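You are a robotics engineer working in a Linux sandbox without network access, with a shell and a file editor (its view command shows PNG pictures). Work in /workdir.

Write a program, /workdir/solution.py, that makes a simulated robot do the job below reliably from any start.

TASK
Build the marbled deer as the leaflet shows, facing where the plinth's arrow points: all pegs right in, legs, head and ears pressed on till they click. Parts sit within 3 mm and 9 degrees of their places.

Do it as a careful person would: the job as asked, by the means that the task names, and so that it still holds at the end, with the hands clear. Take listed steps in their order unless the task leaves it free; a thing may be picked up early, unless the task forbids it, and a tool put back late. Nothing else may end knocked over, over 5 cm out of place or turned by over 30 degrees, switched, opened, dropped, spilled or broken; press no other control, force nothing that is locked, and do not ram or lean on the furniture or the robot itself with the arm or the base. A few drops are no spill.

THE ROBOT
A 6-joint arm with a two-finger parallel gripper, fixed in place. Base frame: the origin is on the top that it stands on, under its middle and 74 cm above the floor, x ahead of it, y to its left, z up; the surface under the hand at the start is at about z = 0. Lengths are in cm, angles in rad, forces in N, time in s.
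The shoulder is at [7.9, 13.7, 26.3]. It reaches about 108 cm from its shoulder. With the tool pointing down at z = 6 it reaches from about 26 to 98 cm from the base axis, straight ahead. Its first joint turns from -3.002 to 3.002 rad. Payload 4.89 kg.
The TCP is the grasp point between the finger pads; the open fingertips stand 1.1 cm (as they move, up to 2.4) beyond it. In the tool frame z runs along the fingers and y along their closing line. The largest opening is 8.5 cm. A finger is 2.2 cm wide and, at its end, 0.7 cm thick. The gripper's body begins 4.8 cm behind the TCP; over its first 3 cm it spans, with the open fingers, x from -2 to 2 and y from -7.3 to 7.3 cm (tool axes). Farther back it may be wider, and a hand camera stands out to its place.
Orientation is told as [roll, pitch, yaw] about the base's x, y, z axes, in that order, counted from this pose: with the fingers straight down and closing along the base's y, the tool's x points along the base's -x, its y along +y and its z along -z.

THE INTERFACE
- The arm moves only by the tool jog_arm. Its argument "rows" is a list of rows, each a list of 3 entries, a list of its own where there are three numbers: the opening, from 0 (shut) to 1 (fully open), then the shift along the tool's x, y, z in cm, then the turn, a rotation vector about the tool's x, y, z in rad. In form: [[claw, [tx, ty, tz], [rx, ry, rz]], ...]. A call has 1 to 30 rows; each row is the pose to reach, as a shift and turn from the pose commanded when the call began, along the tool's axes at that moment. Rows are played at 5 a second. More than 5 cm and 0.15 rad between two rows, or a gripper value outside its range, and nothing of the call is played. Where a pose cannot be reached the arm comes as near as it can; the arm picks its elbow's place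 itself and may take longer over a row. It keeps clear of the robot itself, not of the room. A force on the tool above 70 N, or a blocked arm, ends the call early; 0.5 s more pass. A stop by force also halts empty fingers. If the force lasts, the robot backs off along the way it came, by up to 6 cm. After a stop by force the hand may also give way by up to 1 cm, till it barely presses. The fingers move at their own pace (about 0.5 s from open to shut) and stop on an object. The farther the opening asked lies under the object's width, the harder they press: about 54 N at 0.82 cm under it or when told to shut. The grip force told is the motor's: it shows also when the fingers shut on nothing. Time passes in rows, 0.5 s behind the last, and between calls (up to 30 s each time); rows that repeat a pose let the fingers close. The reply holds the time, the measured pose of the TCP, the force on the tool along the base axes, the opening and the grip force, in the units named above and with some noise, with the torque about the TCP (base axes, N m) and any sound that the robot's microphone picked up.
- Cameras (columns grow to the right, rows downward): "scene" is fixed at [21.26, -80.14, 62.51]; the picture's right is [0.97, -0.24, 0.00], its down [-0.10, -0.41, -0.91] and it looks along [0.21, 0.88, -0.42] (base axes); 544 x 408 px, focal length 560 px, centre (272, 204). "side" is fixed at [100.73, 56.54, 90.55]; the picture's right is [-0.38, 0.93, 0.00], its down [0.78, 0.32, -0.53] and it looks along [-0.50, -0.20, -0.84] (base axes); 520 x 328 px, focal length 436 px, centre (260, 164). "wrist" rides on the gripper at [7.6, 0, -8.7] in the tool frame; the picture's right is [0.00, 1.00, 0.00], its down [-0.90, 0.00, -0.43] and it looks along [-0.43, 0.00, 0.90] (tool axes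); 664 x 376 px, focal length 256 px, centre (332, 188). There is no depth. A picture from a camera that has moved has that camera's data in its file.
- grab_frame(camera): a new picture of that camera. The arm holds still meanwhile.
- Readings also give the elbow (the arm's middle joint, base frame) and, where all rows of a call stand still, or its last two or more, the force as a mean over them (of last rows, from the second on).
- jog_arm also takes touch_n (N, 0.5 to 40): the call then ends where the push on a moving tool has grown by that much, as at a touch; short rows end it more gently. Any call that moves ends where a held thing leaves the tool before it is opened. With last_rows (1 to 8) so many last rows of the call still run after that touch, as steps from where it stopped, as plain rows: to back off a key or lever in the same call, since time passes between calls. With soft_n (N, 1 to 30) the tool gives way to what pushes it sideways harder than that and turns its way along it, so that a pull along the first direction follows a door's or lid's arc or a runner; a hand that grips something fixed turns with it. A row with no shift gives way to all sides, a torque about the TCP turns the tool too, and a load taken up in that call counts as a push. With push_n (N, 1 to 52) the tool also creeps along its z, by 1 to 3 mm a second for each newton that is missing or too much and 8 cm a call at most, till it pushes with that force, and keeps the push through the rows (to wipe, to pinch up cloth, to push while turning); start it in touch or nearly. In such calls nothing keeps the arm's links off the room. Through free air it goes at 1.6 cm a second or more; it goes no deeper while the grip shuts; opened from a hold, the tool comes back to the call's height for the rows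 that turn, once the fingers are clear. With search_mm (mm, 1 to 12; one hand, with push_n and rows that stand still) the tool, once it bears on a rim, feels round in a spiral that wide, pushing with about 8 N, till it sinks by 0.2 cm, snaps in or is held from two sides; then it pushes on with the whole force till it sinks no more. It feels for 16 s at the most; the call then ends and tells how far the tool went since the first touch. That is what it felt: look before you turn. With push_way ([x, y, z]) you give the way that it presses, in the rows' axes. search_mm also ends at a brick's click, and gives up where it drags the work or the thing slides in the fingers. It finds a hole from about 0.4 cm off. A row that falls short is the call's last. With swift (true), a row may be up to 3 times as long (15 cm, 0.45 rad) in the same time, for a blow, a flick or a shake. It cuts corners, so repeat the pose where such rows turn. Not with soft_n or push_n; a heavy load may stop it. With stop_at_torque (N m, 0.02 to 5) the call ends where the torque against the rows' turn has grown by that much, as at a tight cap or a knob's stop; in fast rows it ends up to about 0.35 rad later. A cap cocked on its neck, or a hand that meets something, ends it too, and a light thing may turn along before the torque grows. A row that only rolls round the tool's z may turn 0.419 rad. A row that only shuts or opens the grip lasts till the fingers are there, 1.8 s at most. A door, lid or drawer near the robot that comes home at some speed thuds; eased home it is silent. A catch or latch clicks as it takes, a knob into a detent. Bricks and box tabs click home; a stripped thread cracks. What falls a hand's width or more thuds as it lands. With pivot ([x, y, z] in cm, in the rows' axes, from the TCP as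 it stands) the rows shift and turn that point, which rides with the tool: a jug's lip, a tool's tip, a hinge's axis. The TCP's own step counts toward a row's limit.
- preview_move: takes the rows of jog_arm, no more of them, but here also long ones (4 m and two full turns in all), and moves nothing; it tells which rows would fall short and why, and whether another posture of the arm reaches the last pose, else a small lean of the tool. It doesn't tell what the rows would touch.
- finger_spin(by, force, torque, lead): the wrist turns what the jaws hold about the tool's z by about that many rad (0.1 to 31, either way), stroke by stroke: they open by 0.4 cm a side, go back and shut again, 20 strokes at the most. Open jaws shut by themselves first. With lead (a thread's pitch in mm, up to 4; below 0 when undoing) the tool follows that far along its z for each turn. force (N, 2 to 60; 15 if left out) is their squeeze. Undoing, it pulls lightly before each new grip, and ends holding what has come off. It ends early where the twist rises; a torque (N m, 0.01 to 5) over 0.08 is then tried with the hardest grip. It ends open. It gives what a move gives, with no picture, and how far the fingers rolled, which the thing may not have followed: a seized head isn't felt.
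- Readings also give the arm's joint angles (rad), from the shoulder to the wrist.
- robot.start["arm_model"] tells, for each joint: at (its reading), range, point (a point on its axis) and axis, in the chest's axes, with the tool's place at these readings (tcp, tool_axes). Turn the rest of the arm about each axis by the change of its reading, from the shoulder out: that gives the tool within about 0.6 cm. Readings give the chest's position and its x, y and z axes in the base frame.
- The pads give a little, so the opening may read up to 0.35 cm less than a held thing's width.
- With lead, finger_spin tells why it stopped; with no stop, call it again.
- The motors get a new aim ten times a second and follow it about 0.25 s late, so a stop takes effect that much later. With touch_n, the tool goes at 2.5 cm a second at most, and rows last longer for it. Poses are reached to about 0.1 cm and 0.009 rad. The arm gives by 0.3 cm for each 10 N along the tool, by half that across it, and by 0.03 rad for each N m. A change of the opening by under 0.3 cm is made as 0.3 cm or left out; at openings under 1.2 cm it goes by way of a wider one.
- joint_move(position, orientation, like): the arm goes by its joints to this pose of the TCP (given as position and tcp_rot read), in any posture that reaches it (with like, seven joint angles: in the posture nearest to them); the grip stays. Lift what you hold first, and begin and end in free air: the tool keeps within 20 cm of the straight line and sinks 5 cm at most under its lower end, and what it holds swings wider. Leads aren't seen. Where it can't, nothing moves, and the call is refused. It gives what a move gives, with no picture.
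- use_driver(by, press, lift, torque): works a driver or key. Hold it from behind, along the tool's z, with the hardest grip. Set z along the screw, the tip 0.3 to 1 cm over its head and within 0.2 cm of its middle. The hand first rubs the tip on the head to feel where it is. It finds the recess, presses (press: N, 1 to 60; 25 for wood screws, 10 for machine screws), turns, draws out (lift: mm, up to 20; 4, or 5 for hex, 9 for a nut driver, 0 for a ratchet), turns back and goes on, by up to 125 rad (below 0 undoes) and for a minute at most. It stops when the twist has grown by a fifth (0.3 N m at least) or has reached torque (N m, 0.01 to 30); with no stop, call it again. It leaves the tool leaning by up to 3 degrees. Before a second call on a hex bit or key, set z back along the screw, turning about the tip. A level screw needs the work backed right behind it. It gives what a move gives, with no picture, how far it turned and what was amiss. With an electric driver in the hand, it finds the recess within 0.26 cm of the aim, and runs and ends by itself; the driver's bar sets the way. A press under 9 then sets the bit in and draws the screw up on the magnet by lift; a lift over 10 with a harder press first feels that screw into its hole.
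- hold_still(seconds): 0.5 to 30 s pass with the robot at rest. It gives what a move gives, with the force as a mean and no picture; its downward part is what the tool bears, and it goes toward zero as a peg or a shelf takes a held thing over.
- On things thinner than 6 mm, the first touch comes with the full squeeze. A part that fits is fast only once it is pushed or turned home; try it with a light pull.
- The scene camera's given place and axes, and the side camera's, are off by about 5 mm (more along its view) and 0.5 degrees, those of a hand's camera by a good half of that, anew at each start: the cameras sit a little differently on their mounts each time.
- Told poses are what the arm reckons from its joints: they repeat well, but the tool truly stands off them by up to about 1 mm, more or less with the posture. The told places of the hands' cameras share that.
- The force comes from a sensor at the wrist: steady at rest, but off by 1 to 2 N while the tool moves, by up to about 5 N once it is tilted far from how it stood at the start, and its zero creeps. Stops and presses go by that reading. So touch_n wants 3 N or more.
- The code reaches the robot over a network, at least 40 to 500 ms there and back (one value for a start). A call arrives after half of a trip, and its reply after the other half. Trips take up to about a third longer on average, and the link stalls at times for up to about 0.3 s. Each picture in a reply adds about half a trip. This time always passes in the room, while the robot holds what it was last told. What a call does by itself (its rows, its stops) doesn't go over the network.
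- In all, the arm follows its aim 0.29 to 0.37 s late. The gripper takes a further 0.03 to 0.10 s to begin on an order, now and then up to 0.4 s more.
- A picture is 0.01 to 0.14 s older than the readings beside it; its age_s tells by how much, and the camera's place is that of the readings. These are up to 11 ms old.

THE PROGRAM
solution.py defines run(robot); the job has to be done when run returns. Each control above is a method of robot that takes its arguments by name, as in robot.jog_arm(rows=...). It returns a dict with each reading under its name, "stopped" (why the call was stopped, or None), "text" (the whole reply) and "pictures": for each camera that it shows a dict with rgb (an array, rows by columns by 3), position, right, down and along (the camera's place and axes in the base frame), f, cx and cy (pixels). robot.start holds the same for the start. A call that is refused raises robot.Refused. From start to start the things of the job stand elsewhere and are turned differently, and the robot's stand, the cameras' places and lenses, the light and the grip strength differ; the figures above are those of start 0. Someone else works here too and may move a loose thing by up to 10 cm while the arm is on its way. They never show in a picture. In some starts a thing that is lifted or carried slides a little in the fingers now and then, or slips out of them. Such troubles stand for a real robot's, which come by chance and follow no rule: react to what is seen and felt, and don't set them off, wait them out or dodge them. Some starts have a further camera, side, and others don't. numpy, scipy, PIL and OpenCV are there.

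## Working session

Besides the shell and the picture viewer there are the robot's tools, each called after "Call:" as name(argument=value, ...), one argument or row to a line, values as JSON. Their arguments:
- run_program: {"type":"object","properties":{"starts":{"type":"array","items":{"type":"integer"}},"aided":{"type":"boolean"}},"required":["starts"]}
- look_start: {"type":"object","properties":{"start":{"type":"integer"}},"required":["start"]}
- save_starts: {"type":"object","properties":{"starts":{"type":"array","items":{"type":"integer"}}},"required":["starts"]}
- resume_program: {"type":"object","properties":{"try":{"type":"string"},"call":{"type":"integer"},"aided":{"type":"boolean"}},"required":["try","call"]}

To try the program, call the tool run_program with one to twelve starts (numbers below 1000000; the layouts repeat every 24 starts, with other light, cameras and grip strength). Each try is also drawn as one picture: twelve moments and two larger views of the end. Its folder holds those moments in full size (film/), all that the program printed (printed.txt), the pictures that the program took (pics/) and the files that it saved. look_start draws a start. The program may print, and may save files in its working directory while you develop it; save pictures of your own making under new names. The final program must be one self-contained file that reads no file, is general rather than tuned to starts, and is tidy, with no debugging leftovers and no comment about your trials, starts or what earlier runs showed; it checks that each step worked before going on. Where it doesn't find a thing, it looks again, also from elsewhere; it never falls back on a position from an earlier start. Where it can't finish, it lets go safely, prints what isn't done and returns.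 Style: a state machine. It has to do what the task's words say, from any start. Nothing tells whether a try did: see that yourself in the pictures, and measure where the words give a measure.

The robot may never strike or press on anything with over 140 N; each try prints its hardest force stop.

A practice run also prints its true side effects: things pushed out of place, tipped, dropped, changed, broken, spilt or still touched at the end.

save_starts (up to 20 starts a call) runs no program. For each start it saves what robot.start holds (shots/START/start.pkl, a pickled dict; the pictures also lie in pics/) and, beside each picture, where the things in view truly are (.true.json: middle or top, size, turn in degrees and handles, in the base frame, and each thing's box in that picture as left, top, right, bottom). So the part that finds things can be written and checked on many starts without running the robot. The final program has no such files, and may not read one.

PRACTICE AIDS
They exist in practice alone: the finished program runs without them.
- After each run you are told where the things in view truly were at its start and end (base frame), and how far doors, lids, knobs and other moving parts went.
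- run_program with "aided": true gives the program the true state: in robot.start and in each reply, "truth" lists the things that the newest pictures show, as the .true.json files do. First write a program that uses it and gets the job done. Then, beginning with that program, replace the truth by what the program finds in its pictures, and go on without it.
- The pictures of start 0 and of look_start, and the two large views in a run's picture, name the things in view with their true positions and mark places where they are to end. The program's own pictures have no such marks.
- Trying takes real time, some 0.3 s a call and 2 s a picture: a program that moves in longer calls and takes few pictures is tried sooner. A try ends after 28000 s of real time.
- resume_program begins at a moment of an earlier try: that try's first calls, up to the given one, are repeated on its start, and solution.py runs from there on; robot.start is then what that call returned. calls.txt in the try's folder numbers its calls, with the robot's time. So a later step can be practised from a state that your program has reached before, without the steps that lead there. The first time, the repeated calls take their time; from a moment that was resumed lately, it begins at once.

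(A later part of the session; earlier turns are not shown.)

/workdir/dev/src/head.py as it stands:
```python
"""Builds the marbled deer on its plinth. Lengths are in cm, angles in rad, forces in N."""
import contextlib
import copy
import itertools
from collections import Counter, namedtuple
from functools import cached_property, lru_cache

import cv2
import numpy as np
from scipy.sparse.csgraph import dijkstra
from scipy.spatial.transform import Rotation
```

```bash
cd /workdir; cat dev/src/h_recognise.py dev/src/i_survey.py
```

```text
# ---------------------------------------------------------------- recognising parts

MAIN_COLOUR = {kind: shape.solids[0].colour for kind, shape in SHAPES.items()}
LYING = np.array([1.0, 1.0, 0.25, 0.1, 0.1, 0.5])
STANDING = np.array([1.0, 1.0, 0.12, 0.006, 0.006, 0.5])
ANYHOW = np.array([1.0, 1.0, 1.0, 0.4, 0.4, 0.5])


def levelled(down):
    """The least turn that makes this direction point down."""
    axis = np.cross(down, -Z)
    size = np.linalg.norm(axis)
    return turn((axis / size if size > 1e-6 else X) * np.arctan2(size, -down[2]))


def spread_directions(n):
    z = 1 - (2 * np.arange(n) + 1) / n
    angle = np.arange(n) * np.pi * (3 - np.sqrt(5))
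    return np.c_[np.sqrt(1 - z * z) * np.cos(angle), np.sqrt(1 - z * z) * np.sin(angle), z]


def on_table(kind, R, level=0.0):
    """The pose in which a part so turned rests on the table, with its middle over the origin."""
    shape = SHAPES[kind]
    middle = R @ shape.middle
    return frame((-middle[0], -middle[1], level - (shape.points @ R[2]).min()), R)


@lru_cache(None)
def resting_poses(kind):
    """The poses in which a part can lie or stand on the table, upright first if it can stand."""
    shape = SHAPES[kind]
    if kind in ("plinth", "block"):
        return [on_table(kind, np.eye(3))]
    bulk = [np.prod(np.ptp(solid.points, axis=0)) for solid in shape.solids]
    weight = np.average([solid.middle for solid in shape.solids], 0, bulk)
    downs = np.r_[[-Z], spread_directions(1500)]
    height = ((shape.points - weight) @ downs.T).max(0)
    lowest = height <= np.where(downs @ downs.T > np.cos(0.16), height, np.inf).min(1)
    found = [] if "ear" in kind or kind == "antler" else [-Z]
    for i in sorted(np.flatnonzero(lowest), key=lambda i: height[i]):
        if all(downs[i] @ other < np.cos(0.4) for other in found):
            found.append(downs[i])
    return [on_table(kind, levelled(down)) for down in found]


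def paint(shape, T, view, corner, size, scale=1.0):
    """A picture of the shape's colours (numbered by PAINTS, 0 for none) in a window of the view."""
    image = np.zeros(size[::-1], np.uint8)
    C = inverse(view.pose) @ T
    eye = inverse(C)[:3, 3]
    layers = [(np.linalg.norm(s.middle - eye), s.points[::1 + len(s.points) // 200 * 2], s.colour) for s in shape.solids]
    layers += [(0, m.points, m.colour) for m in shape.marks if unit(eye - m.points.mean(0)) @ m.normal > 0.3]
    for _, points, colour in sorted(layers, key=lambda layer: -layer[0]):
        hull = cv2.convexHull(((view.pixels(carry(C, points)) - corner) * scale * 16).clip(-1e6, 1e6).astype(np.int32))
        cv2.fillConvexPoly(image, hull, PAINTS.index(colour), cv2.LINE_8, 4)
    return image


PAINTS = ["none", "blue", "pink", "teal", "gold", "wood", "white", "black", "hole", "gap"]


def is_support(solid):
    """Whether it is the plinth's disc or a part of the block, on which a part may come to lie."""
    return solid.colour in ("wood", "black") and 6 < solid.radius < 13


def grain(image, faint):
    """The strength and direction of a picture's edges, as two layers that match where edges run alike."""
    image = cv2.GaussianBlur(image, (0, 0), 0.7).reshape(image.shape[:2] + (-1,))
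    dy, dx = np.gradient(image, axis=(0, 1))
    layers = np.dstack([(dx * dx - dy * dy).sum(-1), (2 * dx * dy).sum(-1)])
    return layers / ((dx * dx + dy * dy).sum(-1, keepdims=True) + faint ** 2)


def painted_grain(image):
    return grain(np.dstack([image > 0, image > PAINTS.index("white")]).astype(np.float32), 0.2)


class Patch:
    """A square of a view round a place, with how much each pixel speaks for each paint."""

    def __init__(self, view, place, radius, screens):
        self.view, eye = view, view.pose[:3, 3]
        depth = max((place - eye) @ view.pose[:3, 2], 3.0)
        half = radius * view.f * np.linalg.norm(place - eye) / depth ** 2
        self.scale = min(1.0, 40 / half)
        self.corner = view.project(place) - half
        self.size = (int(2 * half * self.scale) + 1,) * 2
        pixels = self.corner + np.stack(np.meshgrid(*map(np.arange, self.size)), -1) / self.scale
        rgb = view.sample(pixels)
        rays = unit(view.rays(pixels.reshape(-1, 2)))
        hit = first_hit([s for s in screens if not is_support(s)] + view.screens, eye, rays, 0.1).reshape(self.size)
        self.open = view.inside(pixels) & (hit > np.linalg.norm(place - eye))
        self.free = view.inside(pixels) & np.isinf(hit)
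        plain = self.free & (likeness(rgb, "white") > 0.5)
        ground = np.median(rgb[plain].mean(-1)) if plain.sum() > 20 else 1.0
        light = rgb.mean(-1) / ground
        self.like = {colour: likeness(rgb, colour) for colour in PAINTS[1:6]}
        coloured = np.max(list(self.like.values()), 0)
        self.like["white"] = likeness(rgb, "white") * (0.35 + 0.65 * ramp(light, 1.02, 1.22))
        self.like["black"] = ramp(light, 0.75, 0.45) * (1 - coloured)
        self.like["hole"] = ramp(rgb[..., 1] / ground, 0.7, 0.4)
        self.like["gap"] = 1 - self.like["teal"] / 2
        self.votes = np.array([0 * light] + [(self.like[colour] - 0.4) * self.open for colour in PAINTS[1:]], np.float32)
        self.grain = cv2.GaussianBlur(grain((rgb @ CONTRAST / ground).astype(np.float32), 0.025) * self.open[..., None], (0, 0), 0.8)

    def paint(self, shape, T):
        return paint(shape, T, self.view, self.corner, self.size, self.scale)

    def slide(self, shape, T):
        """Slides the shape across the view to where its colours fit best."""
        image = self.paint(shape, T)
        rows, columns = np.nonzero(image)
        if len(rows) < 6:
            return T
        top, left = max(rows.min() - 2, 0), max(columns.min() - 2, 0)
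        image = image[top:rows.max() + 3, left:columns.max() + 3]
        total = sum(cv2.matchTemplate(self.votes[k], (image == k).astype(np.float32), cv2.TM_CCORR) for k in np.unique(image) if k)
        column, row = cv2.minMaxLoc(total + cv2.matchTemplate(self.grain, painted_grain(image), cv2.TM_CCORR))[3]
        middle = carry(T, shape.middle)
        moved = self.view.on_level(self.view.project(middle) + np.array([column - left, row - top]) / self.scale, middle[2])
        return shifted(T, moved - middle)

    def gain(self, shape, T):
        image = self.paint(shape, T)
        lines = painted_grain(image)
        return np.take_along_axis(self.votes, image[None].astype(int), 0).sum() + (self.grain * lines).sum() - 0.25 * (lines ** 2).sum()

    def agreement(self, shape, T):
        """How well the shape's colours are there, and nothing of its main colour is left over round it."""
        image = self.paint(shape, T)
        inside = (image > 0) & self.open
        found = np.take_along_axis(self.votes, image[None].astype(int), 0)[0][inside] + 0.4
        width = max(3, int(0.25 * np.sqrt((image > 0).sum())))
        grow = [cv2.dilate(image, np.ones((2 * n + 1,) * 2, np.uint8)) > 0 for n in (1, width)]
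        left = ramp(self.like[shape.solids[0].colour], 0.4, 1.0)[grow[1] & ~grow[0] & self.free].sum()
        return found.sum(), len(found) + left, inside.sum() / max((image > 0).sum(), 1)


Match = namedtuple("Match", "kind pose score")


def judge(kind, result, patches):
    agreed, area, shown = np.transpose([patch.agreement(SHAPES[kind], result.pose) for patch in patches])
    return Match(kind, result.pose, result.score * np.sqrt(agreed.sum() / max(area.sum(), 1)) * ramp(shown.sum(), 0.2, 0.8))


def refine(kind, T, views, screens, windows=NEAR):
    """Fits a loose thing; one that is about to rest on the table is held to that."""
    shape = SHAPES[kind]
    if abs(T[2, 3] + (shape.points @ T[2, :3]).min()) > 0.3:
        return fit(shape, T, views, ANYHOW, windows, screens)
    if T[2, 2] > 0.99 and abs(T[2, 3]) < 0.3:
        return fit(shape, T, views, STANDING, windows, screens, prior=frame((T[0, 3], T[1, 3], -0.05), Z * heading(T[:3, 0])))
    return fit(shape, T, views, LYING, windows, screens)


def best_patches(place, radius, views, screens, count):
    """Patches round a place from the views that show it best, each from another side."""
    ball = place + 0.4 * radius * np.array([0 * X, X, -X, Y, -Y, Z])
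    sights = np.array([place - view.pose[:3, 3] for view in views])
    worth = np.array([view.shows(ball, [s for s in screens if not is_support(s)]).mean() ** 2 for view in views]) / np.linalg.norm(sights, axis=1)
    patches = []
    while len(patches) < count and worth.max() > 0:
        patches.append(Patch(views[worth.argmax()], place, radius, screens))
        worth = worth * ramp(unit(sights) @ unit(sights[worth.argmax()]), 0.995, 0.9)
    return patches


def crossing(eyes, points):
    """The point nearest to the lines from the eyes through the points."""
    across = [np.eye(3) - np.outer(way, way) for way in unit(np.subtract(points, eyes))]
    return np.linalg.solve(sum(across) + 1e-3 * np.eye(3), sum(a @ p for a, p in zip(across, points)) + 1e-3 * points[0])


def tumbled(kind):
    """Poses of a thing that is raised off the table and turned anyhow."""
    return [on_table(kind, levelled(down), 1.0) for down in spread_directions(40)]


def raised(kind):
    return [on_table(kind, np.eye(3), 1.0)] + [shifted(rest, Z * 1.6) for rest in resting_poses(kind)[:3]]


def guesses(kind, place, patches, rests):
    """Poses of a thing near a place, with how well they fit the patches."""
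    shape = SHAPES[kind]
    for rest, angle in itertools.product(rests(kind), np.radians(np.arange(0, 360, 20 if rests is tumbled else 15))):
        T = patches[0].slide(shape, frame(place * [1, 1, 0], Z * angle) @ rest)
        if rests is not resting_poses:
            middles = [carry(other, shape.middle) for other in (T, patches[1].slide(shape, T))]
            T = shifted(T, crossing([patch.view.pose[:3, 3] for patch in patches[:2]], middles) - middles[0])
        if T[2, 3] + (shape.points @ T[2, :3]).min() > -0.5:
            yield sum(patch.gain(shape, T) for patch in patches) * (1.1 if T[2, 2] > 0.99 else 1), kind, T


def merit(match):
    """A match's score, with a little more for standing upright, as things mostly do."""
    return match.score + 0.05 * (match.pose[2, 2] > 0.99)


def differ(one, other):
    return one.kind != other.kind or apart(one.pose, other.pose)[1] > 0.5


def recognise(kinds, place, views, screens, rests=resting_poses, tries=10, most_views=3, hints=()):
    """The things and poses that best explain what the views show at a place, best first."""
    patches = best_patches(place, max(SHAPES[kind].radius for kind in kinds) + 2.0, views, screens, most_views)
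    if len(patches) < 2:
        return []
    views, chosen = [patch.view for patch in patches], [(hint.kind, hint.pose) for hint in hints]
    for gain, kind, T in sorted((g for kind in kinds for g in guesses(kind, place, patches, rests)), key=lambda guess: -guess[0]):
        alike = [other for name, other in chosen[len(hints):] if name == kind]
        if len(alike) < tries and len(chosen) < 2 * tries and all(apart(T, other)[1] > 0.45 for other in alike):
            chosen.append((kind, T))
    rough = []
    for match in sorted((judge(kind, refine(kind, T, views, screens, (4, 3, 2, 1.5)), patches) for kind, T in chosen), key=merit, reverse=True):
        if len(rough) < 4 and sum(not differ(match, other) for other in rough) < 2:
            rough.append(match)
    return sorted((judge(m.kind, refine(m.kind, m.pose, views, screens, (3,) + FINE), patches) for m in rough), key=merit, reverse=True)
# ---------------------------------------------------------------- finding things from afar

def find_dark_disc(views):
    """The place within reach at which the views most agree on a dark disc of the plinth's size, and their vote."""
    steps = np.arange(-100.0, 101)
    grid = np.stack(np.meshgrid(steps, steps, [1.2]), -1)[:, :, 0]
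    radius = np.hypot(*np.meshgrid(*[np.arange(-11, 12)] * 2))
    kernels = [mask / mask.sum() for mask in (radius < 5.5, (radius > 8) & (radius < 11))]
    votes = 0
    for view in views:
        shown = view.shows(grid).astype(float)
        dark = likeness(view.sample(view.project(grid)), "black") * shown
        (disc, disc_shown), (around, around_shown) = ([cv2.filter2D(image, -1, kernel) for image in (dark, shown)] for kernel in kernels)
        votes = votes + disc - (0.35 + around / np.maximum(around_shown, 0.2)) * disc_shown
    return grid[np.unravel_index(votes.argmax(), votes.shape)], votes.max()


def open_pixels(view, screens):
    """Which pixels show neither the robot nor the screens."""
    coarse = np.stack(np.meshgrid(*[np.arange(1.5, n, 4) for n in view.size]), -1)
    hit = first_hit(view.screens + list(screens), view.pose[:3, 3], view.rays(coarse.reshape(-1, 2)), 0.15)
    free = cv2.erode(np.isinf(hit).reshape(coarse.shape[:2]).astype(np.uint8), np.ones((3, 3), np.uint8))
    return cv2.resize(free, tuple(view.size.tolist()), interpolation=cv2.INTER_NEAREST) > 0


def find_board(views, origins, slope, size, reach, screens=()):
    """A patterned board, as the plane on which the views show the same pattern: its frame and their vote.

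    The planes tried stand on the x axes of the origins and lean toward y; the board may lie reach along that axis.
    """
    across, up = np.arange(-reach - size[0] // 2, reach + size[0] // 2 + 1), np.arange(2, size[1])
    from_cell = np.array([[1, 0, across[0]], [0, slope, slope * up[0]], [0, 1, up[0]], [0, 0, 1]])
    layers = []
    for view in views:
        pattern = cv2.GaussianBlur(np.log(view.rgb[..., 1] + 0.15), (0, 0), 2)
        lens = np.array([[view.f, 0, view.centre[0]], [0, view.f, view.centre[1]], [0, 0, 1]]) @ inverse(view.pose)[:3]
        layers.append((np.dstack([pattern * 0 + 1, pattern]) * open_pixels(view, screens)[..., None], lens, view.pose[:3, 3]))
    cells = np.stack(np.meshgrid(range(len(across)), range(len(up)), [1]), -1)[:, :, 0]
    best = (None, -np.inf)
    for origin in origins:
        total, own, count = np.zeros((3, len(up), len(across)), np.float32)
        for image, lens, eye in layers:
            if unit(carry(inverse(origin), eye)) @ unit([0, -1, slope]) < 0.15:
                continue
            to_pixel = lens @ origin @ from_cell
            flat = cv2.warpPerspective(image.astype(np.float32), to_pixel, total.shape[::-1], flags=cv2.INTER_LINEAR | cv2.WARP_INVERSE_MAP)
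            flat *= ((flat[..., 0] > 0.99) & (cells @ to_pixel[2] > 1))[..., None]
            soft = cv2.GaussianBlur(flat, (0, 0), 2)
            detail = flat[..., 1] - flat[..., 0] * soft[..., 1] / (soft[..., 0] + 1e-4)
            detail /= np.sqrt(cv2.blur(detail ** 2, (7, 7)) + 0.04 ** 2)
            total, own, count = total + detail, own + detail ** 2, count + flat[..., 0]
        votes = np.convolve(((total ** 2 - own) / np.maximum(count, 2)).mean(0), np.ones(size[0] + 1) / size[0], "valid")
        if votes.max() > best[1]:
            best = (origin @ frame(X * (votes.argmax() - reach)), votes.max())
    return best


def planes_round(T, yaws, offsets):
    return [T @ frame(axes=Z * yaw) @ frame(Y * offset) for yaw in yaws for offset in offsets]


def find_leaflet(views, plinth):
    """The leaflet's pose, and how well the views bear it out."""
    rough = planes_round(frame(plinth * [1, 1, 0]), np.arange(0, 2 * np.pi, 0.08), np.arange(6, 36, 1.5))
    foot, _ = find_board(views, rough, 0.58, (42, 25), 24)
    foot, vote = find_board(views, planes_round(foot, np.linspace(-0.08, 0.08, 9), np.linspace(-1.5, 1.5, 7)), 0.58, (42, 25), 10)
    fits = [fit(SHAPES["leaflet"], foot @ frame((x, 9.84, 0)), views, [3, 3, 0.1, 0.003, 0.003, 0.03], WIDE, spacing=4) for x in (-4, 0, 4)]
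    return max(fits, key=lambda result: result.score), vote


def find_wall(views, leaflet):
    """The frame of the painted wall behind the leaflet, and the views' vote."""
    planes = planes_round(leaflet, np.arange(-0.25, 0.25, 0.025), np.arange(8, 45, 1.2))
    return find_board(views, planes, 0.0, (120, 45), 0, SHAPES["leaflet"].moved(leaflet).solids)


# For each main colour: the heights at which it is looked for, the least half width of such a thing, and how far it spreads.
SIGNS = {"wood": ((2.0,), 2.0, 14), "pink": ((3.5, 5.5), 1.5, 5), "teal": ((0.5, 2.2), 1.2, 4), "gold": ((0.6, 2.5, 4.5, 6.3), 0.3, 2.2),
         "blue": ((0.9, 2.2, 3.7), 0.5, 3), "white": ((1.3, 3.0), 0.5, 2.5)}


def colour_map(view, colour):
    like = likeness(view.rgb, colour)
    if colour == "white":
        light = np.clip(view.rgb.mean(-1) * 100, 0, 255).astype(np.uint8)
        like = like * ramp(light / (cv2.medianBlur(light, 91) + 1.0), 1.04, 1.16)
    return like.astype(np.float32)


def find_spots(views, colour, ground, screens):
    """Places over the ground at which several views show a colour that is not the screens', surest first."""
    heights, half, extent = SIGNS[colour]
    points = ground[None] + np.array(heights)[:, None, None] * Z
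    votes, weights = np.zeros((2,) + points.shape[:2])
    for view in views:
        eye, pixels = view.pose[:3, 3], view.project(points)
        shown = view.inside(pixels) & ((points - eye) @ view.pose[:3, 2] > 1)
        column, row = np.round(pixels[shown]).astype(int).T
        like = cv2.GaussianBlur(colour_map(view, colour), (0, 0), 0.6 * half * view.f / max(eye[2], 20))
        weight = open_pixels(view, screens)[row, column] * np.minimum(40 / np.linalg.norm(points[shown] - eye, axis=1), 1.2) ** 2
        votes[shown] += weight * like[row, column]
        weights[shown] += weight
    points, votes, spots = points.reshape(-1, 3), (votes / (weights + 0.6)).ravel(), []
    while votes.max() > 0.3:
        peak = place = points[votes.argmax()]
        strong = (votes > 0.6 * votes.max()) & (np.linalg.norm((points - peak)[:, :2], axis=1) < 2 * extent)
        for _ in range(4):
            near = strong & (np.linalg.norm((points - place)[:, :2], axis=1) < extent)
            place = np.average(points[near], 0, votes[near] ** 3)
        spots.append((place, votes.max()))
        votes[np.minimum(*[np.linalg.norm((points - centre)[:, :2], axis=1) for centre in (peak, place)]) < extent] = 0
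    return spots
```

```bash
cd /workdir; cat dev/src/k_scout.py
```

```text
# ---------------------------------------------------------------- looking round

ON_TABLE = np.array([1.0, 1.0, 0.1, 0.004, 0.004, 0.2])
LOOKOUT_HEIGHT = 45.0
UNKNOWN_GROUND = box((-150, -150, 0), (150, 150, 9.5), "none")
SURE, DOUBTFUL = 0.75, 0.5


class Scout:
    """Moves the hand about, and finds out with its camera how things lie."""

    def __init__(self, robot):
        self.hand, self.table = Hand(robot), Table()
        self.held, self.wary, self.pads = None, True, []

    def balls(self):
        """Balls that fill the open hand, or the hand and what it holds."""
        if self.held is None:
            return hand_balls(FULL_WIDTH)
        return np.r_[hand_balls(self.hand.width), [np.r_[solid.middle, 0.9 * solid.radius] for solid in self.held.solids]]

    def obstacles(self):
        """What the hand has to keep clear of: while it is wary, a part may be anywhere on the table."""
        return self.table.solids() + [UNKNOWN_GROUND] * self.wary

    def travel(self, T, opening=FULL_WIDTH):
        """Goes to T if there is a free way, and returns whether there was; empty fingers go to that opening."""
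        hand, obstacles = self.hand, self.obstacles()
        if self.held is not None:
            poses = route(hand.aim, T, self.balls(), obstacles)
        else:
            poses = route(hand.aim, T, hand_balls(opening), obstacles, 12.5)
            hand.opening = hand.opening if poses is None else opening
        if poses is not None:
            hand.go(poses)
        return poses is not None

    def rise(self, height):
        """Lifts the hand to at least that height and points it down."""
        here = self.hand.aim
        if here[2, 3] > height - 0.5 and lean(here) < 0.8:
            return
        inward = unit((BASE - here[:3, 3]) * [1, 1, 0]) * np.sign(polar(here[:3, 3])[0] - 55)
        poses = [shifted(upright(here, max(height, here[2, 3]) + up), inward * by) for by in (0, 6, 12, 22) for up in (0, 8, 16)]
        if not any(self.travel(pose) for pose in itertools.compress(poses, clearance(poses, self.balls(), self.obstacles()) > 1.5)):
            self.hand.move(here @ frame(-Z * 2))
            raise NoWay("there is no way up")

    def look(self):
        view = self.hand.look()
        return view.behind(arm_screens(view.holder)[:-1] if self.held is None else [solid.moved(view.holder) for solid in self.held.solids])

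    def look_at(self, place, distance, earlier=(), slant=0.0, screens=(), towards=None):
        """A picture of a place, from another side than the earlier views or along towards."""
        mount = self.hand.camera.mount
        poses, distances, slants = viewpoints(place, distance + np.array([0, 3, 7, 13, 22]), (-0.4, 0, 0.25, 0.5, 0.75), mount)
        gaps = clearance(poses, self.balls(), self.obstacles())
        sights = (poses @ mount)[:, :3, 2]
        cost = 0.25 * np.abs(np.nan_to_num(joints(poses)) - joints(self.hand.aim)).max(1) + 0.15 * (distances - distance) + 1.5 * np.abs(slants - slant)
        for view in earlier:
            cost += 3 * ramp(sights @ unit(place - view.pose[:3, 3]), 0.8, 1.0)
        if towards is not None:
            cost += 6 * (1 - sights @ towards)
        some = sorted(np.flatnonzero(gaps > 1.2), key=lambda i: cost[i])[:60]
        for i in sorted(some, key=lambda i: cost[i] + 4 * hidden_share((poses[i] @ mount)[:3, 3], place, 1.5, screens))[:8]:
            if self.travel(poses[i]):
                return self.look()
        raise NoWay("there is no way to a place to look from")

    # ------------------------------------------------------------ the fixtures

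    def look_round(self, place):
        """Three pictures to all sides from high above a place."""
        hand, views = self.hand, []
        above = upright(frame(place, hand.aim[:3, :3]), LOOKOUT_HEIGHT)
        if np.isnan(joints(above)).any():
            raise Trouble("the plinth seems out of reach")
        hand.go(by_joints(hand.aim, above))
        q = joints(hand.aim)
        for roll in np.array([2.1, 0, -2.1]) * np.sign(q[5] + 1e-6):
            hand.go(by_joints(hand.aim, links(np.r_[q[:5], roll][None])[0][0]))
            views.append(self.look())
        return views + [hand.look_from(name) for name in hand.fixed_cameras]

    def find_fixtures(self):
        """Finds the plinth, the leaflet and the wall; returns the pictures taken."""
        hand, table = self.hand, self.table
        hand.move(shifted(hand.aim, Z * max(LOOKOUT_HEIGHT - hand.aim[2, 3], 0)))
        self.find_pads()
        views = self.look_round(hand.aim[:3, 3])
        place, vote = find_dark_disc(views)
        log("disc", place, vote)
        if vote < 0.4:
            raise Trouble("the plinth is not in sight")
        views = [view for view in views if view.camera is hand.camera] + self.look_round(place)
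        matches = recognise(["plinth"], place, views, [], tries=6)
        leaflet, vote = find_leaflet(views, place)
        log("plinth", matches[0].score, matches[0].pose[:3, 3], "leaflet", leaflet.score, vote)
        if not matches or vote < 0.3:
            raise Trouble("the plinth and the leaflet can't be made out")
        table.plinth, table.leaflet = matches[0].pose, Thing("leaflet", leaflet.pose)
        table.walls = [box((-25, 12, 0), (80, 40, 150), "none").moved(leaflet.pose)]
        for side in (-1, 1):
            views.append(self.look_at(carry(leaflet.pose, (10 * side, 5, 22)), 35, slant=0.6, towards=leaflet.pose[:3, :3] @ unit([0, 1, -0.6])))
        leaflet, vote = find_leaflet(views, place)
        wall, wall_vote = find_wall(views, leaflet.pose)
        log("leaflet", leaflet.score, vote, "wall", wall_vote, twist(leaflet.pose, wall)[[1, 5]])
        table.leaflet.pose = leaflet.pose
        if wall_vote > 0.1:
            table.walls = [box((-150, -0.5, 0), (150, 40, 150), "none").moved(wall)]
        return [view for view in views if view.camera is hand.camera]

    def find_pads(self):
        """Finds roughly where the camera truly sits, from how the pads show in it."""
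        hand, self.pads = self.hand, []
        for width in (2.5, FULL_WIDTH):
            hand.set_opening(width)
            view = hand.look().bare
            view.screens = []
            self.pads.append([pad_shape(hand.width), np.eye(4), [view], [0.01] * 3 + [1e-3] * 3])
        calibrate(hand.camera, self.pads, WIDE)

    def calibrate(self, distance, earlier):
        """Finds where the camera truly sits, from the pads and from the plinth seen from all sides."""
        hand, table, views = self.hand, self.table, []
        for slant in (0, 0, 0, 0.4):
            views.append(self.look_at(carry(table.plinth, 1.6 * Z), distance, views, slant, table.surroundings()))
        screened = [view.behind(table.surroundings()) for view in views + earlier]
        start = recognise(["plinth"], table.plinth[:3, 3], views, table.surroundings(), tries=6, most_views=4)[0].pose
        plinth = [table.deer(), fit(table.deer(), start, screened, ON_TABLE, WIDE).pose, screened, [1, 1, 1, 0.003, 0.003, 0.2]]
        calibrate(hand.camera, self.pads + [plinth], NEAR + FINE)
        result = fit(table.deer(), plinth[1], screened, ON_TABLE, FINE)
        log("camera", twist(hand.told_mount, hand.camera.mount), "plinth", result.score, result.pose[:3, 3])
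        snap("calib", [(v, table.deer(), result.pose) for v in screened[:4]])
        if result.score < DOUBTFUL:
            raise Trouble("the plinth can't be made out")
        table.plinth = result.pose
        return views

    # ------------------------------------------------------------ the loose things

    def make_out(self, kinds, place, views, screens, **options):
        """The best matches at a place; next to the block or the plinth a part may be raised and turned anyhow."""
        matches = recognise(kinds, place, views, screens, **options)
        for rests, enough in ((raised, 0.9), (tumbled, 0.8)):
            best = max([match.score for match in matches], default=0)
            if kinds != ["block"] and best < enough and (self.table.is_uneven(place) or rests is tumbled and 0.35 < best < 0.65):
                matches += recognise(kinds, place, views, screens, rests, **options)
        return sorted(matches, key=merit, reverse=True)

    def identify(self, colour, place, views):
        """Notes the thing of that colour at a place, if there is one; adds pictures until two near ones show it."""
        table = self.table
        kinds = sorted({kind for kind in table.wanted() if MAIN_COLOUR[kind] == colour})
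        screens, radius = table.solids(), min(SHAPES[kind].radius for kind in kinds)
        for _ in range(2):
            near = [view for view in views if np.linalg.norm(view.pose[:3, 3] - place) < 28 + 2 * radius]
            near = [patch.view for patch in best_patches(place, radius, near, screens, 2)] if near else []
            if len(near) < 2 or unit(place - near[0].pose[:3, 3]) @ unit(place - near[1].pose[:3, 3]) > 0.93:
                views.append(self.look_at(place, 20 + radius, near[:1], screens=screens))
        matches = self.make_out(kinds, place, views, screens)
        log("spot", colour, place.round(), [(m.kind, round(float(m.score), 2), round(float(m.pose[2, 2]), 1)) for m in matches[:2]])
        if matches and matches[0].score > DOUBTFUL - 0.1:
            table.add(Thing(*matches[0]))

    def sort_out(self, views, tried, least_vote):
        """Goes through the spots of colour that nothing known explains, while things of that colour are missing or in doubt."""
        table, ground = self.table, self.table.ground(0.6)
        for colour in SIGNS:
            while any(MAIN_COLOUR[kind] == colour for kind in table.missing(SURE)):
                needed = least_vote if any(MAIN_COLOUR[kind] == colour for kind in table.missing(DOUBTFUL)) else 0.65
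                places = [place for place, vote in find_spots(views, colour, ground, table.explaining(colour)) if vote > needed
                          and all(other != colour or np.linalg.norm((place - where)[:2]) > 2 for other, where in tried)]
                if not places:
                    break
                tried.append((colour, places[0]))
                with contextlib.suppress(NoWay):
                    self.identify(colour, places[0], views)

    def search(self, views, focus, least_vote):
        """Finds the missing things: in these views, and then in new ones, farther and farther from the focus."""
        table, tried = self.table, []
        places = table.ground(4) + Z
        places = places[np.argsort(np.linalg.norm(places - focus, axis=1))]
        while True:
            self.sort_out(views, tried, least_vote)
            screens = table.solids()
            seen = sum(view.shows(places, screens) * (np.linalg.norm(places - view.pose[:3, 3], axis=1) < 60) for view in views)
            places = places[np.zeros(len(places)) + seen < 2]
            if not len(places) or not table.missing(0):
                return
            log("search", places[0].round(), table.missing(0))
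            with contextlib.suppress(NoWay):
                for _ in range(2):
                    views.append(self.look_at(places[0], 32, views[-1:], slant=-0.4, screens=screens))
            places = places[np.linalg.norm(places - places[0], axis=1) > 14]

    def look_again(self, focus, least_vote):
        """Looks round a place anew, forgets the things that have gone from where they were, and finds the missing ones."""
        table, views = self.table, []
        self.rise(13)
        self.wary = True
        for _ in range(3):
            views.append(self.look_at(focus * [1, 1, 0], 33, views, slant=-0.2, screens=table.deer_solids()))
        for thing in list(table.things):
            screens = table.solids(thing)
            patches = best_patches(thing.place, thing.shape.radius + 2, views, screens, 2)
            if len(patches) == 2 and np.linalg.norm((thing.place - focus)[:2]) < 25:
                result = refine(thing.kind, thing.pose, [patch.view for patch in patches], screens, FINE)
                if judge(thing.kind, result, patches).score < 0.45:
                    log("gone", thing.kind)
                    table.things.remove(thing)
        self.search(views, focus, least_vote)
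        self.wary = False

    def inspect(self, part):
        """Looks closely at a loose part until it is clear what it is and how it lies; returns the pictures."""
        table, place = self.table, part.place
        screens, distance = table.solids(part), 12.5 + 0.9 * part.shape.radius
        kinds = sorted({kind for kind in table.wanted() if MAIN_COLOUR[kind] == MAIN_COLOUR[part.kind]} | {part.kind})
        views = [self.look_at(place, distance, screens=screens)]
        if part.score > DOUBTFUL and refine(part.kind, part.pose, views, screens, WIDE).score < 0.3:
            table.things.remove(part)
            raise Trouble(f"the {part.kind} is no longer where it was")
        hints, front = [part], heading(part.pose[:3, 1] if abs(part.pose[2, 1]) < 0.7 else part.pose[:3, 0])
        for side in (None, front, front + np.pi, front + np.pi / 2):
            towards = None if side is None else turn(Z * side) @ unit([1, 0, -0.7])
            views.append(self.look_at(place, distance, views, 0.3 if side is None else 0.6, screens, towards))
            matches = self.make_out(kinds, place, views, screens, most_views=len(views), hints=hints)
            best = matches[0] if matches else Match(part.kind, part.pose, 0.0)
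            rivals = [match for match in matches if differ(match, best)][:1]
            log("inspect", best.kind, best.score, best.pose[2].round(2), [(m.kind, round(float(m.score), 2), round(float(m.pose[2, 2]), 1)) for m in rivals])
            if best.score < 0.3 or best.score > SURE and all((merit(best) - merit(rival)) * len(views) > 0.16 for rival in rivals):
                break
            hints = [best] + rivals
        snap("inspect", [(v, SHAPES[best.kind], best.pose, screens) for v in views])
        table.things.remove(part)
        if best.score < DOUBTFUL:
            raise Trouble(f"the {part.kind} can't be made out where it was")
        part.kind, part.pose, part.score = best.kind, best.pose, 1 + best.score
        table.add(part)
        return views
```

```bash
cd /workdir; cat dev/src/l_builder.py; cat dev/devkit.py dev/main_dev.py dev/build.py
```

```text
# ---------------------------------------------------------------- the builder

IN_HAND = np.array([0.1, 0.03, 0.1, 0.04, 0.1, 0.08])
SLID_IN_HAND = np.array([0.4, 0.05, 0.4, 0.12, 0.3, 0.15])
ARM_ERROR = np.array([0.08, 0.08, 0.06, 0.003, 0.003, 0.004])
PLAY_IN_FIT = np.array([0.06, 0.06, 0.05, 0.015, 0.015, 0.03])
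LOOSE_IN_FIT = np.array([0.3, 0.3, 0.3, 0.1, 0.1, 0.1])
ARM_GIVE = 0.015
MOST_TROUBLES, MOST_GRIPS = 12, 12


class Builder(Scout):
    """The state machine: each state does one thing, checks it, and returns the next state."""

    def __init__(self, robot):
        super().__init__(robot)
        self.ready = False
        self.step = self.part = self.grasp = self.seat = self.stop = self.focus = None
        self.options, self.views, self.failed, self.unsure = [], [], [], set()
        self.troubles, self.grips, self.presses = Counter(), Counter(), Counter()
        self.aims = self.reviews = self.clicks_at_grip = 0

    def run(self, state):
        while state is not None:
            try:
                state = state()
            except Exception as trouble:
                name = self.step.name if self.step else "survey"
                print(f"{name}: {trouble}")
                log("TROUBLE", state.__name__, trouble if isinstance(trouble, Trouble) else _tb.format_exc()[-600:])
                self.troubles[name] += 1
                state = None if state == self.finish else self.recover if self.troubles[name] < MOST_TROUBLES else self.finish
        left = [step.name for step in STEPS if step.name not in self.table.built or step.name in self.unsure]
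        print("Not done: " + ", ".join(left) if left else "The deer is built.")

    # ------------------------------------------------------------ states

    def survey(self):
        table = self.table
        views = self.find_fixtures()
        around = self.calibrate(21, [])
        self.focus = table.plinth[:3, 3]
        self.search(views + around, self.focus, 0.45)
        if table.missing(0):
            self.look_again(self.focus, 0.3)
        self.wary = False
        self.calibrate(16, around)
        self.ready = True
        return self.choose

    def choose(self):
        """Takes up the next step of the leaflet, and the part that is to go in."""
        table = self.table
        step = next((step for step in STEPS if step.name not in table.built), None)
        if step is None:
            return self.review
        keep(self, step.name)
        if step is not self.step:
            self.step, self.failed = step, []
            log("=====", step.name, round(_time.time() - _STATE['t0']))
        if self.grips[step.name] >= MOST_GRIPS:
            return self.finish
        parts = [part for part in table.like(step.kind) if part.kind == step.kind or part.score < 1 or self.troubles[step.name] % 3 == 2]
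        if not parts:
            raise Trouble(f"the {step.kind} is not in sight")
        parts.sort(key=lambda part: (part.kind != step.kind, part.snags, np.linalg.norm(part.place - table.plinth[:3, 3])))
        self.part = parts[0]
        return self.examine

    def examine(self):
        self.focus = self.part.place
        self.views = self.inspect(self.part)
        return self.plan if self.part.kind == self.step.kind else self.choose

    def plan(self):
        """Finds a grasp that takes the part straight to its seat, or else to a place to take it anew."""
        part, step, table = self.part, self.step, self.table
        seat, solids = table.seat(step), table.solids(part)
        options = [g._replace(cost=g.cost + 2 * sum(np.trace(g.hand[:3, :3].T @ other.hand[:3, :3]) > 2.85 for other in self.failed)) for g in grasps(part.kind)]
        self.options, self.stop = direct_grasps(part, options, seat, step, solids), None
        direct = self.options[0].cost if self.options else np.inf
        if direct > 5 + part.stopovers:
            cost, pose, firsts = stopover(part, options, seat, step, table.free_spots(part), solids)
            log("stopover", direct, cost, pose is not None and pose[2].round(2))
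            if cost + 1 + 2 * part.stopovers < direct:
                self.options, self.stop = firsts, pose
        if not self.options:
            part.snags += 1
            raise Trouble(f"the {part.kind} can't be grasped as it lies")
        return self.pick

    def pick(self):
        hand = self.hand
        self.part.snags += 1
        self.grip(self.part, self.options, self.table.solids(self.part))
        self.table.things.remove(self.part)
        hand.move(shifted(hand.aim, Z * 3), 0.5)
        self.views = [self.look()]
        self.find_in_hand(self.views)
        self.aims = 0
        return self.aim if self.stop is None else self.set_down

    def set_down(self):
        hand, part = self.hand, self.part
        self.carry_to(shifted(self.stop @ inverse(self.held.pose), Z * 2.5))
        self.find_in_hand([self.look()])
        hand.settle(shifted(self.stop @ inverse(self.held.pose), Z * 0.5))
        hand.feel(-Z * 0.7, 3.5, 0.06)
        part.pose, part.score, part.snags, part.stopovers = hand.pose @ self.held.pose, 0.0, 0, part.stopovers + 1
        self.table.things.append(part)
        self.let_go()
        self.failed = []
        return self.examine

    def aim(self):
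        """Brings the part before its seat, and measures the part and the seat from there."""
        hand, step, table = self.hand, self.step, self.table
        self.seat = table.seat(step)
        self.carry_to(self.hand_at(step.depth + 2.0))
        views = []
        before = hand.aim
        for pose in self.seat_viewpoints():
            hand.go(straight(hand.aim, before) + straight(before, pose))
            views.append(self.look())
        self.find_in_hand(views[-1:])
        self.find_seat(views)
        hand.go(straight(hand.aim, before) + straight(before, self.hand_at(step.depth + 2.0)))
        hand.settle(self.hand_at(step.depth + 0.5))
        views.append(self.look())
        self.find_in_hand(views[-1:])
        self.find_seat(views)
        if clearance(self.hand_at(0), hand_balls(hand.width), table.solids())[0] < -0.25:
            raise Trouble(f"the {step.kind} sits so in the fingers that they would be in the way")
        return self.insert

    def insert(self):
        hand, step = self.hand, self.step
        hand.settle(self.hand_at(step.depth + 0.3))
        if not self.slide_in():
            self.aims += 1
            hand.move(shifted(hand.aim, self.way() * (self.short_of() - step.depth - 2.0)), 0.3)
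            if self.aims < 3:
                return self.aim
            raise Trouble(f"the {step.name} does not go in")
        self.unsure.add(step.name)
        self.table.built[step.name] = self.table.built[step.onto] @ step.seat
        return self.push_home

    def push_home(self):
        """Presses a part that clicks until it does, and lets go."""
        hand, step = self.hand, self.step
        before = self.clicks_at_grip
        for force in (20, 30, 38, 45, 52) if step.clicks else ():
            if hand.clicks == before:
                hand.push(self.way(), force, 12)
                log("push", force, self.short_of())
        if hand.clicks > before or not step.clicks:
            self.unsure.discard(step.name)
        self.let_go()
        return self.check

    def check(self):
        """Measures how the part sits."""
        step, table = self.step, self.table
        place, views = carry(table.seat(step), SHAPES[step.kind].middle), [self.look()]
        screens = table.surroundings() + table.deer_solids(step.name)
        for slant in (0.5, 0.6, 0.3):
            views.append(self.look_at(place, 14 + SHAPES[step.kind].radius, views, slant, screens))
            result = self.measure(step, views)
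            if result.score > SURE and self.sits_well(step, result):
                break
        return self.settle_up(step, result) or self.choose

    def press(self):
        """Takes hold of a part that is not right in, and pushes it home."""
        step, table = self.step, self.table
        self.presses[step.name] += 1
        self.seat = table.seat(step)
        part, solids = Thing(step.kind, table.plinth @ table.built[step.name]), table.surroundings() + table.deer_solids(step.name)
        options = grasps(step.kind)
        costs = own_costs(options) + sum(seat_costs(options, pose, step, solids, False) for pose in (part.pose, self.seat))
        self.grip(part, ranked(options, costs), solids)
        self.slide_in()
        return self.push_home

    def review(self):
        """Looks at the deer from all sides, and goes back to any part that has shifted."""
        table, views = self.table, []
        self.reviews += 1
        for side in np.arange(4) * np.pi / 2 + np.pi / 4:
            towards = table.plinth[:3, :3] @ turn(Z * side) @ unit([1, 0, -0.6])
            with contextlib.suppress(NoWay):
                views.append(self.look_at(carry(table.plinth, 13 * Z), 25, views, 0.7, table.surroundings(), towards))
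        for step in STEPS:
            if self.reviews < 4 and not step.clicks and all(other.onto != step.name for other in STEPS):
                result = self.measure(step, views)
                state = self.settle_up(step, result) if result.seen > 60 else None
                if state:
                    self.step = step
                    return state
        return self.finish

    def recover(self):
        """Frees the hand after a trouble, and finds out how things lie now."""
        hand, table = self.hand, self.table
        if not self.ready:
            table.things = []
            return self.survey
        if self.grasp is not None:
            self.failed.append(self.grasp)
        if self.held is not None and hand.holds and self.step.name not in table.built:
            self.lay_aside()
        if self.held is not None:
            self.focus = hand.pose[:3, 3]
        if self.grasp is not None:
            self.let_go()
        self.look_again(self.focus, 0.45 if self.troubles[self.step.name] < 3 else 0.3)
        return self.check if self.step.name in table.built and self.step.name in self.unsure else self.choose

    def finish(self):
        """Leaves the hand empty, open and clear."""
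        if self.held is not None and self.hand.holds:
            with contextlib.suppress(Trouble):
                self.lay_aside()
        if self.grasp is not None:
            self.let_go()
        self.rise(38)

    # ------------------------------------------------------------ holding a part

    def grip(self, part, options, screens):
        """Closes the fingers on a part, with the first of these grasps that the hand can get to."""
        hand = self.hand
        self.grips[self.step.name] += 1
        for grasp in options[:12]:
            opening = min(grasp.width + PICK_PLAY, FULL_WIDTH)
            if self.travel(part.pose @ grasp.hand @ frame(-Z * 4), opening):
                break
        else:
            raise NoWay(f"there is no way to the {part.kind}")
        log("grasp", round(grasp.cost, 1), "width", grasp.width, "line", grasp.hand[:3, 1].round(1), "along", grasp.hand[:3, 2].round(1), "lean", lean(hand.aim))
        view = self.look()
        result = fit(part.shape, part.pose, [view], [0.1, 0.1, 0.02, 0.01, 0.01, 0.02], NEAR, screens)
        log("before grip", result.score, result.seen, twist(part.pose, result.pose)[:3])
        snap("pregrasp", [(view, part.shape, result.pose, screens)])
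        if result.score < 0.4 and result.seen > 20:
            raise Trouble(f"the {part.kind} is no longer where it was")
        part.pose = result.pose
        goal = part.pose @ grasp.hand
        hand.settle(goal @ frame(-Z * 4))
        self.grasp = grasp
        if hand.feel(goal[:3, 2] * 4, 6, 0.25) and apart(hand.pose, goal)[0] > 0.2:
            raise Trouble(f"the fingers met something on their way round the {part.kind}")
        self.clicks_at_grip = hand.clicks
        hand.set_opening(grasp.width - 1.0, gently=True)
        log("gripped", hand.width - grasp.width)
        if not -0.45 < hand.width - grasp.width < 0.25:
            raise Trouble(f"the fingers did not close on the {part.kind} as they should")
        inside = inverse(hand.pose) @ part.pose
        self.held = Thing(part.kind, shifted(inside, -Y * carry(inside, grasp.centre)[1]))

    def find_in_hand(self, views):
        """Measures how the part sits in the fingers, where it may have slid."""
        held, pivot, views = self.held, self.grasp.centre, [view.bare for view in views]
        if not self.hand.holds:
            raise Trouble(f"the {held.kind} is no longer in the fingers")
        best = fit(held.shape, held.pose, views, IN_HAND, NEAR + FINE, pivot=pivot)
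        if best.score < 0.88:
            moves = [frame(way * by) for way in (X, Z) for by in (-0.5, 0, 0.5)][1:] + [frame(axes=Y * by) for by in (-0.3, 0.3)]
            slid = max((fit(held.shape, move @ held.pose, views[-1:], SLID_IN_HAND, WIDE, pivot=pivot) for move in moves), key=lambda other: other.score)
            best = slid if slid.score > best.score + 0.04 else best
        log("in hand", best.score, twist(frame(carry(held.pose, pivot)), frame(carry(best.pose, pivot), best.pose[:3, :3] @ held.pose[:3, :3].T)))
        snap("inhand", [(views[-1], held.shape, best.pose)])
        if best.score < DOUBTFUL:
            raise Trouble(f"the {held.kind} can't be made out in the fingers")
        held.pose = best.pose

    def carry_to(self, pose):
        if not self.travel(pose):
            raise NoWay(f"there is no way to carry the {self.held.kind}")

    def lay_aside(self):
        """Lowers what the fingers hold onto a free place on the table."""
        hand = self.hand
        height = 2.5 + 2 * self.held.shape.radius
        poses = [upright(frame(spot, turn(Z * yaw) @ hand.aim[:3, :3]), height) for spot in self.table.free_spots() for yaw in (0, 1.6, -1.6)]
        if not any(self.travel(pose) for pose in poses):
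            raise NoWay(f"there is no place to lay the {self.held.kind} aside")
        hand.feel(Z * (tip_reach(hand.width) + 0.2 - height), 4, 0.2)

    def let_go(self):
        hand = self.hand
        hand.set_opening(max(min(self.grasp.width + RELEASE_PLAY, FULL_WIDTH), hand.opening), gently=True)
        self.held = self.grasp = None
        hand.move(hand.aim @ frame(-Z * 4), 0.6)

    # ------------------------------------------------------------ fitting a part

    def way(self):
        return self.seat[:3, :3] @ self.step.way

    def hand_at(self, out):
        """The hand's pose with the held part so far out from its seat."""
        return shifted(self.seat, -self.way() * out) @ inverse(self.held.pose)

    def short_of(self):
        """How far the held part still is from its seat."""
        return (self.hand_at(0) - self.hand.pose)[:3, 3] @ self.way()

    def seat_viewpoints(self):
        """Two poses a little to the sides of the hand's, from which the most shows of the deer round the seat."""
        table, here, view = self.table, self.hand.aim, self.views[-1]
        sides = [sign * here[:3, axis] for axis in (0, 1) for sign in (-1, 1)]
        poses = [shifted(here, side * far + Z * up) for side in sides for far in (3, 5.5) for up in (0.5, 3)]
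        gaps = [clearance(straight(here, pose, 1.0), self.balls(), table.solids()).min() for pose in poses]
        poses = [pose for pose, gap in zip(poses, gaps) if gap > min(0.6, max(gaps) - 0.1)]
        middle, shown = carry(inverse(table.plinth) @ self.seat, self.held.shape.middle), []
        for pose in poses:
            edges = outline(table.deer(), table.plinth, view.moved(pose @ inverse(view.holder)), table.surroundings())
            shown.append(np.exp(-np.linalg.norm(edges.points - middle, axis=1) / 3).sum() + 1)
        first = poses[np.argmax(shown)]
        return first, poses[np.argmax([count * apart(pose, first)[0] for pose, count in zip(poses, shown)])]

    def find_deer(self, views, without=None, screens=()):
        """The plinth's pose as the arm reckons it in these views."""
        table = self.table
        shape = table.deer([name for name in table.built if name != without])
        return fit(shape, table.plinth, views, ARM_ERROR, NEAR, table.surroundings() + list(screens), pivot=shape.middle)

    def find_seat(self, views):
        table, step = self.table, self.step
        whole = self.find_deer(views)
        log("deer", whole.score, whole.seen, twist(table.plinth, whole.pose))
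        if whole.score < DOUBTFUL:
            raise Trouble("the deer is not as it should be")
        onto = whole.pose @ table.built[step.onto]
        if step.onto != "plinth":
            others = table.deer([name for name in table.built if name != step.onto]).moved(whole.pose).solids
            onto = fit(SHAPES[KINDS[step.onto]], onto, views, PLAY_IN_FIT, FINE, table.surroundings() + others).pose
        snap("seat", [(v, SHAPES[KINDS[step.onto]], onto, table.deer_solids(step.onto)) for v in views[-1:]])
        self.seat = onto @ step.seat

    def slide_in(self):
        """Feels the held part into its seat, or to where it is about to click; returns whether it got there."""
        hand, step, way = self.hand, self.step, self.way()
        free, near = hand.rest(), 0.35 if step.clicks else 0.12
        for force in (4, 6, 8, 10, None, 12):
            if force is None and self.short_of() > step.depth - 0.4:
                hand.push(way, 20 if step.clicks else 9, 3, search_mm=3)
            elif force is not None:
                hand.feel(way * max((self.hand_at(-0.25) - hand.aim)[:3, 3] @ way, 0.1), force, 0.08)
            felt = hand.rest() - free
            log("touch", force, self.short_of(), felt @ self.seat[:3, :3])
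            if self.short_of() < near or hand.clicks > self.clicks_at_grip:
                return True
            hand.move(shifted(hand.aim, np.clip(ARM_GIVE * (felt - way * (felt @ way)), -0.1, 0.1)))
        return self.short_of() < step.depth / 2

    def measure(self, step, views):
        """How a built part sits: its pose in the plinth's axes."""
        table, shape = self.table, SHAPES[step.kind]
        whole = self.find_deer(views, step.name, shape.moved(table.seat(step)).solids)
        seat = whole.pose @ table.built[step.onto] @ step.seat
        screens = table.surroundings() + table.deer([name for name in table.built if name != step.name]).moved(whole.pose).solids
        best = fit(shape, seat, views, LOOSE_IN_FIT, NEAR + FINE, screens)
        for out in (0.5, 1.0, 1.5) if best.score < SURE else ():
            other = fit(shape, seat @ frame(-step.way * out), views, 2 * LOOSE_IN_FIT, WIDE, screens)
            best = other if other.score > best.score + 0.1 else best
        log("CHECK", step.name, best.score, best.seen, twist(seat, best.pose), "deer", whole.score)
        snap("check", [(v, shape, best.pose, screens) for v in views[-2:]])
        return best._replace(pose=inverse(whole.pose) @ best.pose)

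    def sits_well(self, step, result):
        middle = frame(SHAPES[step.kind].middle)
        off = twist(self.table.built[step.onto] @ step.seat @ middle, result.pose @ middle)
        return -off[:3] @ step.way < 0.2 or step.clicks and step.name not in self.unsure

    def settle_up(self, step, result):
        """Notes how a part was found to sit; returns the state that puts it right, if it needs that."""
        table = self.table
        if result.score < DOUBTFUL - 0.1 and (step.name in self.unsure or not step.clicks):
            del table.built[step.name]
            self.step, self.focus = step, table.plinth[:3, 3]
            raise Trouble(f"the {step.name} is not in its place")
        if result.score > DOUBTFUL:
            table.built[step.name] = result.pose
        if not self.sits_well(step, result):
            self.unsure.add(step.name)
        return self.press if step.name in self.unsure and self.presses[step.name] < 3 else None


def run(robot):
    builder = Builder(robot)
    builder.run(builder.survey)
# ---- development only
import pickle as _pickle, time as _time, os as _os, traceback as _tb, sys as _sys
np.set_printoptions(precision=3, suppress=True, linewidth=200)
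_STATE = dict(n=0, t0=_time.time(), snaps=0)
def log(*a):
    with open("log.txt", "a") as f:
        print(f"[{_STATE['n']}]", *[round(float(x), 3) if isinstance(x, (float, np.floating)) else x for x in a], file=f)
def _draw(view, shape, T, screens=(), size=280):
    e = outline(shape, T, view, screens, 1.5); o, w = find_edges(view, e, 1.)
    P = np.clip(view.project(carry(T, shape.points)), 0, view.size); c = (P.min(0) + P.max(0)) / 2; h = max(np.ptp(P, axis=0).max() / 2 + 10, 25); k = size / (2 * h)
    M = np.array([[-k, 0, size / 2 + k * c[0]], [0, -k, size / 2 + k * c[1]]])
    im = cv2.warpAffine(np.clip(view.rgb * view.grey, 0, 255).astype(np.uint8)[:, :, ::-1].copy(), M, (size, size), flags=cv2.INTER_CUBIC)
    for p, oo, ww in zip(e.pixels @ M[:, :2].T + M[:, 2], o, w):
        cv2.circle(im, tuple((p * 8).round().astype(int)), 5, (0, 255, 0) if abs(oo) < .7 and ww > .15 else (0, 0, 255), -1, cv2.LINE_AA, 3)
    return im
def snap(label, items):
    if not items: return
    im = np.hstack([_draw(*i) for i in items])
    cv2.putText(im, f"{_STATE['n']} {label}", (3, 14), 0, .5, (0, 255, 255), 1)
    _STATE['snaps'] += 1
    cv2.imwrite(f"s{_STATE['n']:04d}_{label}.jpg", im, [1, 90])
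def _slim(r):
    r = dict(r); r['pictures'] = {k: dict(p, rgb=cv2.imencode('.png', np.asarray(p['rgb']))[1]) for k, p in r.get('pictures', {}).items()}
    return r
class _Recorder:
    def __init__(s, robot):
        s.robot, s.start, s.Refused = robot, robot.start, robot.Refused
        s.f = open("replies.pkl", "wb"); _pickle.dump((_STATE['n'], 'start', {}, _slim(robot.start)), s.f)
    def __getattr__(s, name):
        def call(**kw):
            r = getattr(s.robot, name)(**kw); _STATE['n'] += 1
            _pickle.dump((_STATE['n'], name, kw, _slim(r)), s.f); s.f.flush()
            if name != 'grab_frame':
                known = ('stopped in', 'time_s', 'position', 'tcp_rot', 'force', 'mean force', 'torque', 'width', 'finger_force', 'joint', 'elbow', 'chest')
                extra = [l for l in r['text'].split('\n') if not l.startswith(known)]
                opts = {k: (np.round(v, 2).tolist()) for k, v in kw.items() if k != 'rows'}
                with open("calls.log", "a") as f:
                    print(f"[{_STATE['n']}] t={r.get('time_s')} {name} {len(kw.get('rows', []))} {opts or ''} p={r.get('position')} F={r.get('mean force', r.get('force'))} M={r.get('torque')} w={r.get('width')} g={r.get('finger_force')} {(r['stopped'] or '')[:60]} {extra or ''}", file=f)
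                if extra or r['stopped'] and not opts: log('   !', (r['stopped'] or '')[:80], extra)
            return r
        return call
def keep(builder, label):
    robot, builder.hand.robot = builder.hand.robot, None
    try: _pickle.dump(_freeze(builder), open(f"k{_STATE['n']:04d}_{label.replace(' ', '_')}.pkl", "wb"))
    finally: builder.hand.robot = robot
def _freeze(o):
    if isinstance(o, View): return None
    if isinstance(o, tuple) and hasattr(o, '_fields'): return ('@nt', type(o).__name__, [_freeze(x) for x in o])
    if isinstance(o, list): return [_freeze(x) for x in o]
    if isinstance(o, Counter): return o
    if isinstance(o, dict): return {k: _freeze(v) for k, v in o.items() if k not in ('pictures', 'truth')}
    if type(o).__name__ in ('Builder', 'Scout', 'Shape', 'Mark', 'Hand', 'Table', 'Thing', 'Camera', 'Solid'): return ('@obj', type(o).__name__, _freeze(o.__dict__), id(o))
    return o
def _thaw(o, seen):
    if isinstance(o, tuple) and o and isinstance(o[0], str) and o[0] == '@nt': return globals()[o[1]](*[_thaw(x, seen) for x in o[2]])
    if isinstance(o, tuple) and o and isinstance(o[0], str) and o[0] == '@obj':
        if o[3] not in seen:
            x = seen[o[3]] = object.__new__(globals()[o[1]]); x.__dict__.update(_thaw(o[2], seen))
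        return seen[o[3]]
    if isinstance(o, list): return [_thaw(x, seen) for x in o]
    if isinstance(o, Counter): return o
    if isinstance(o, dict): return {k: _thaw(v, seen) for k, v in o.items()}
    return o
def truth_things(truth):
    out = []
    for t in truth:
        kind = {'collar': 'collar', 'ear': 'left ear'}.get(t['name'].split()[-1], t['name'].split()[-1])
        if kind not in SHAPES: continue
        R = turn(Z * np.radians(t['yaw'])); sh = SHAPES[kind]
        if t['tilt'] > 20: R = R @ turn(X * np.pi / 2)
        T = frame(np.array(t['centre']) - R @ sh.middle, R)
        if kind == 'leaflet': T = frame(np.array(t['centre']) * [1, 1, 0], R)
        if t['tilt'] == 0 and kind != 'antler': T[2, 3] = 0
        out.append(Thing(kind, T))
    return out
def run(robot):
    if _RESUME:
        _STATE['n'] = _RESUME[0]
        import base64
        b = _thaw(_pickle.loads(base64.b64decode(_RESUME[1])), {}); b.hand.robot = _Recorder(robot); b.step = None
        for p in b.pads: p[2] = []
        first = b.choose
    else:
        b = Builder(_Recorder(robot)); first = b.survey
    if _LAST < 99: del STEPS[_LAST:]
    b.run(first)
    log('END', round(_time.time() - _STATE['t0']), dict(b.troubles), sorted(b.unsure))
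#!/usr/bin/env python3
"""build.py final | dev [main.py] [resume.pkl] [last=N]"""
import sys,glob,re,base64,os
src=['/workdir/dev/src/head.py']+sorted(glob.glob('/workdir/dev/src/?_*.py'))
text='\n\n'.join(open(f).read().strip('\n')+'\n' for f in src)
if sys.argv[1]=='final':
    text=''.join(l for l in text.splitlines(True) if not re.match(r'\s*(log|snap|keep)\(',l))
else:
    res='None'; main=None; last=99
    for a in sys.argv[2:]:
        if a.endswith('.pkl'): res=repr((int(os.path.basename(a)[1:5]),base64.b64encode(open(a,'rb').read()).decode()))
        elif a.startswith('last='): last=int(a[5:])
        else: main=a
    text+='\n\n'+open('/workdir/dev/devkit.py').read()+f'\n_RESUME={res}\n_LAST={last}\n'+open('/workdir/dev/'+(main or 'main_dev.py')).read()
compile(text,'solution.py','exec')
open('/workdir/solution.py','w').write(text); print(len(text.splitlines()),'lines')
```

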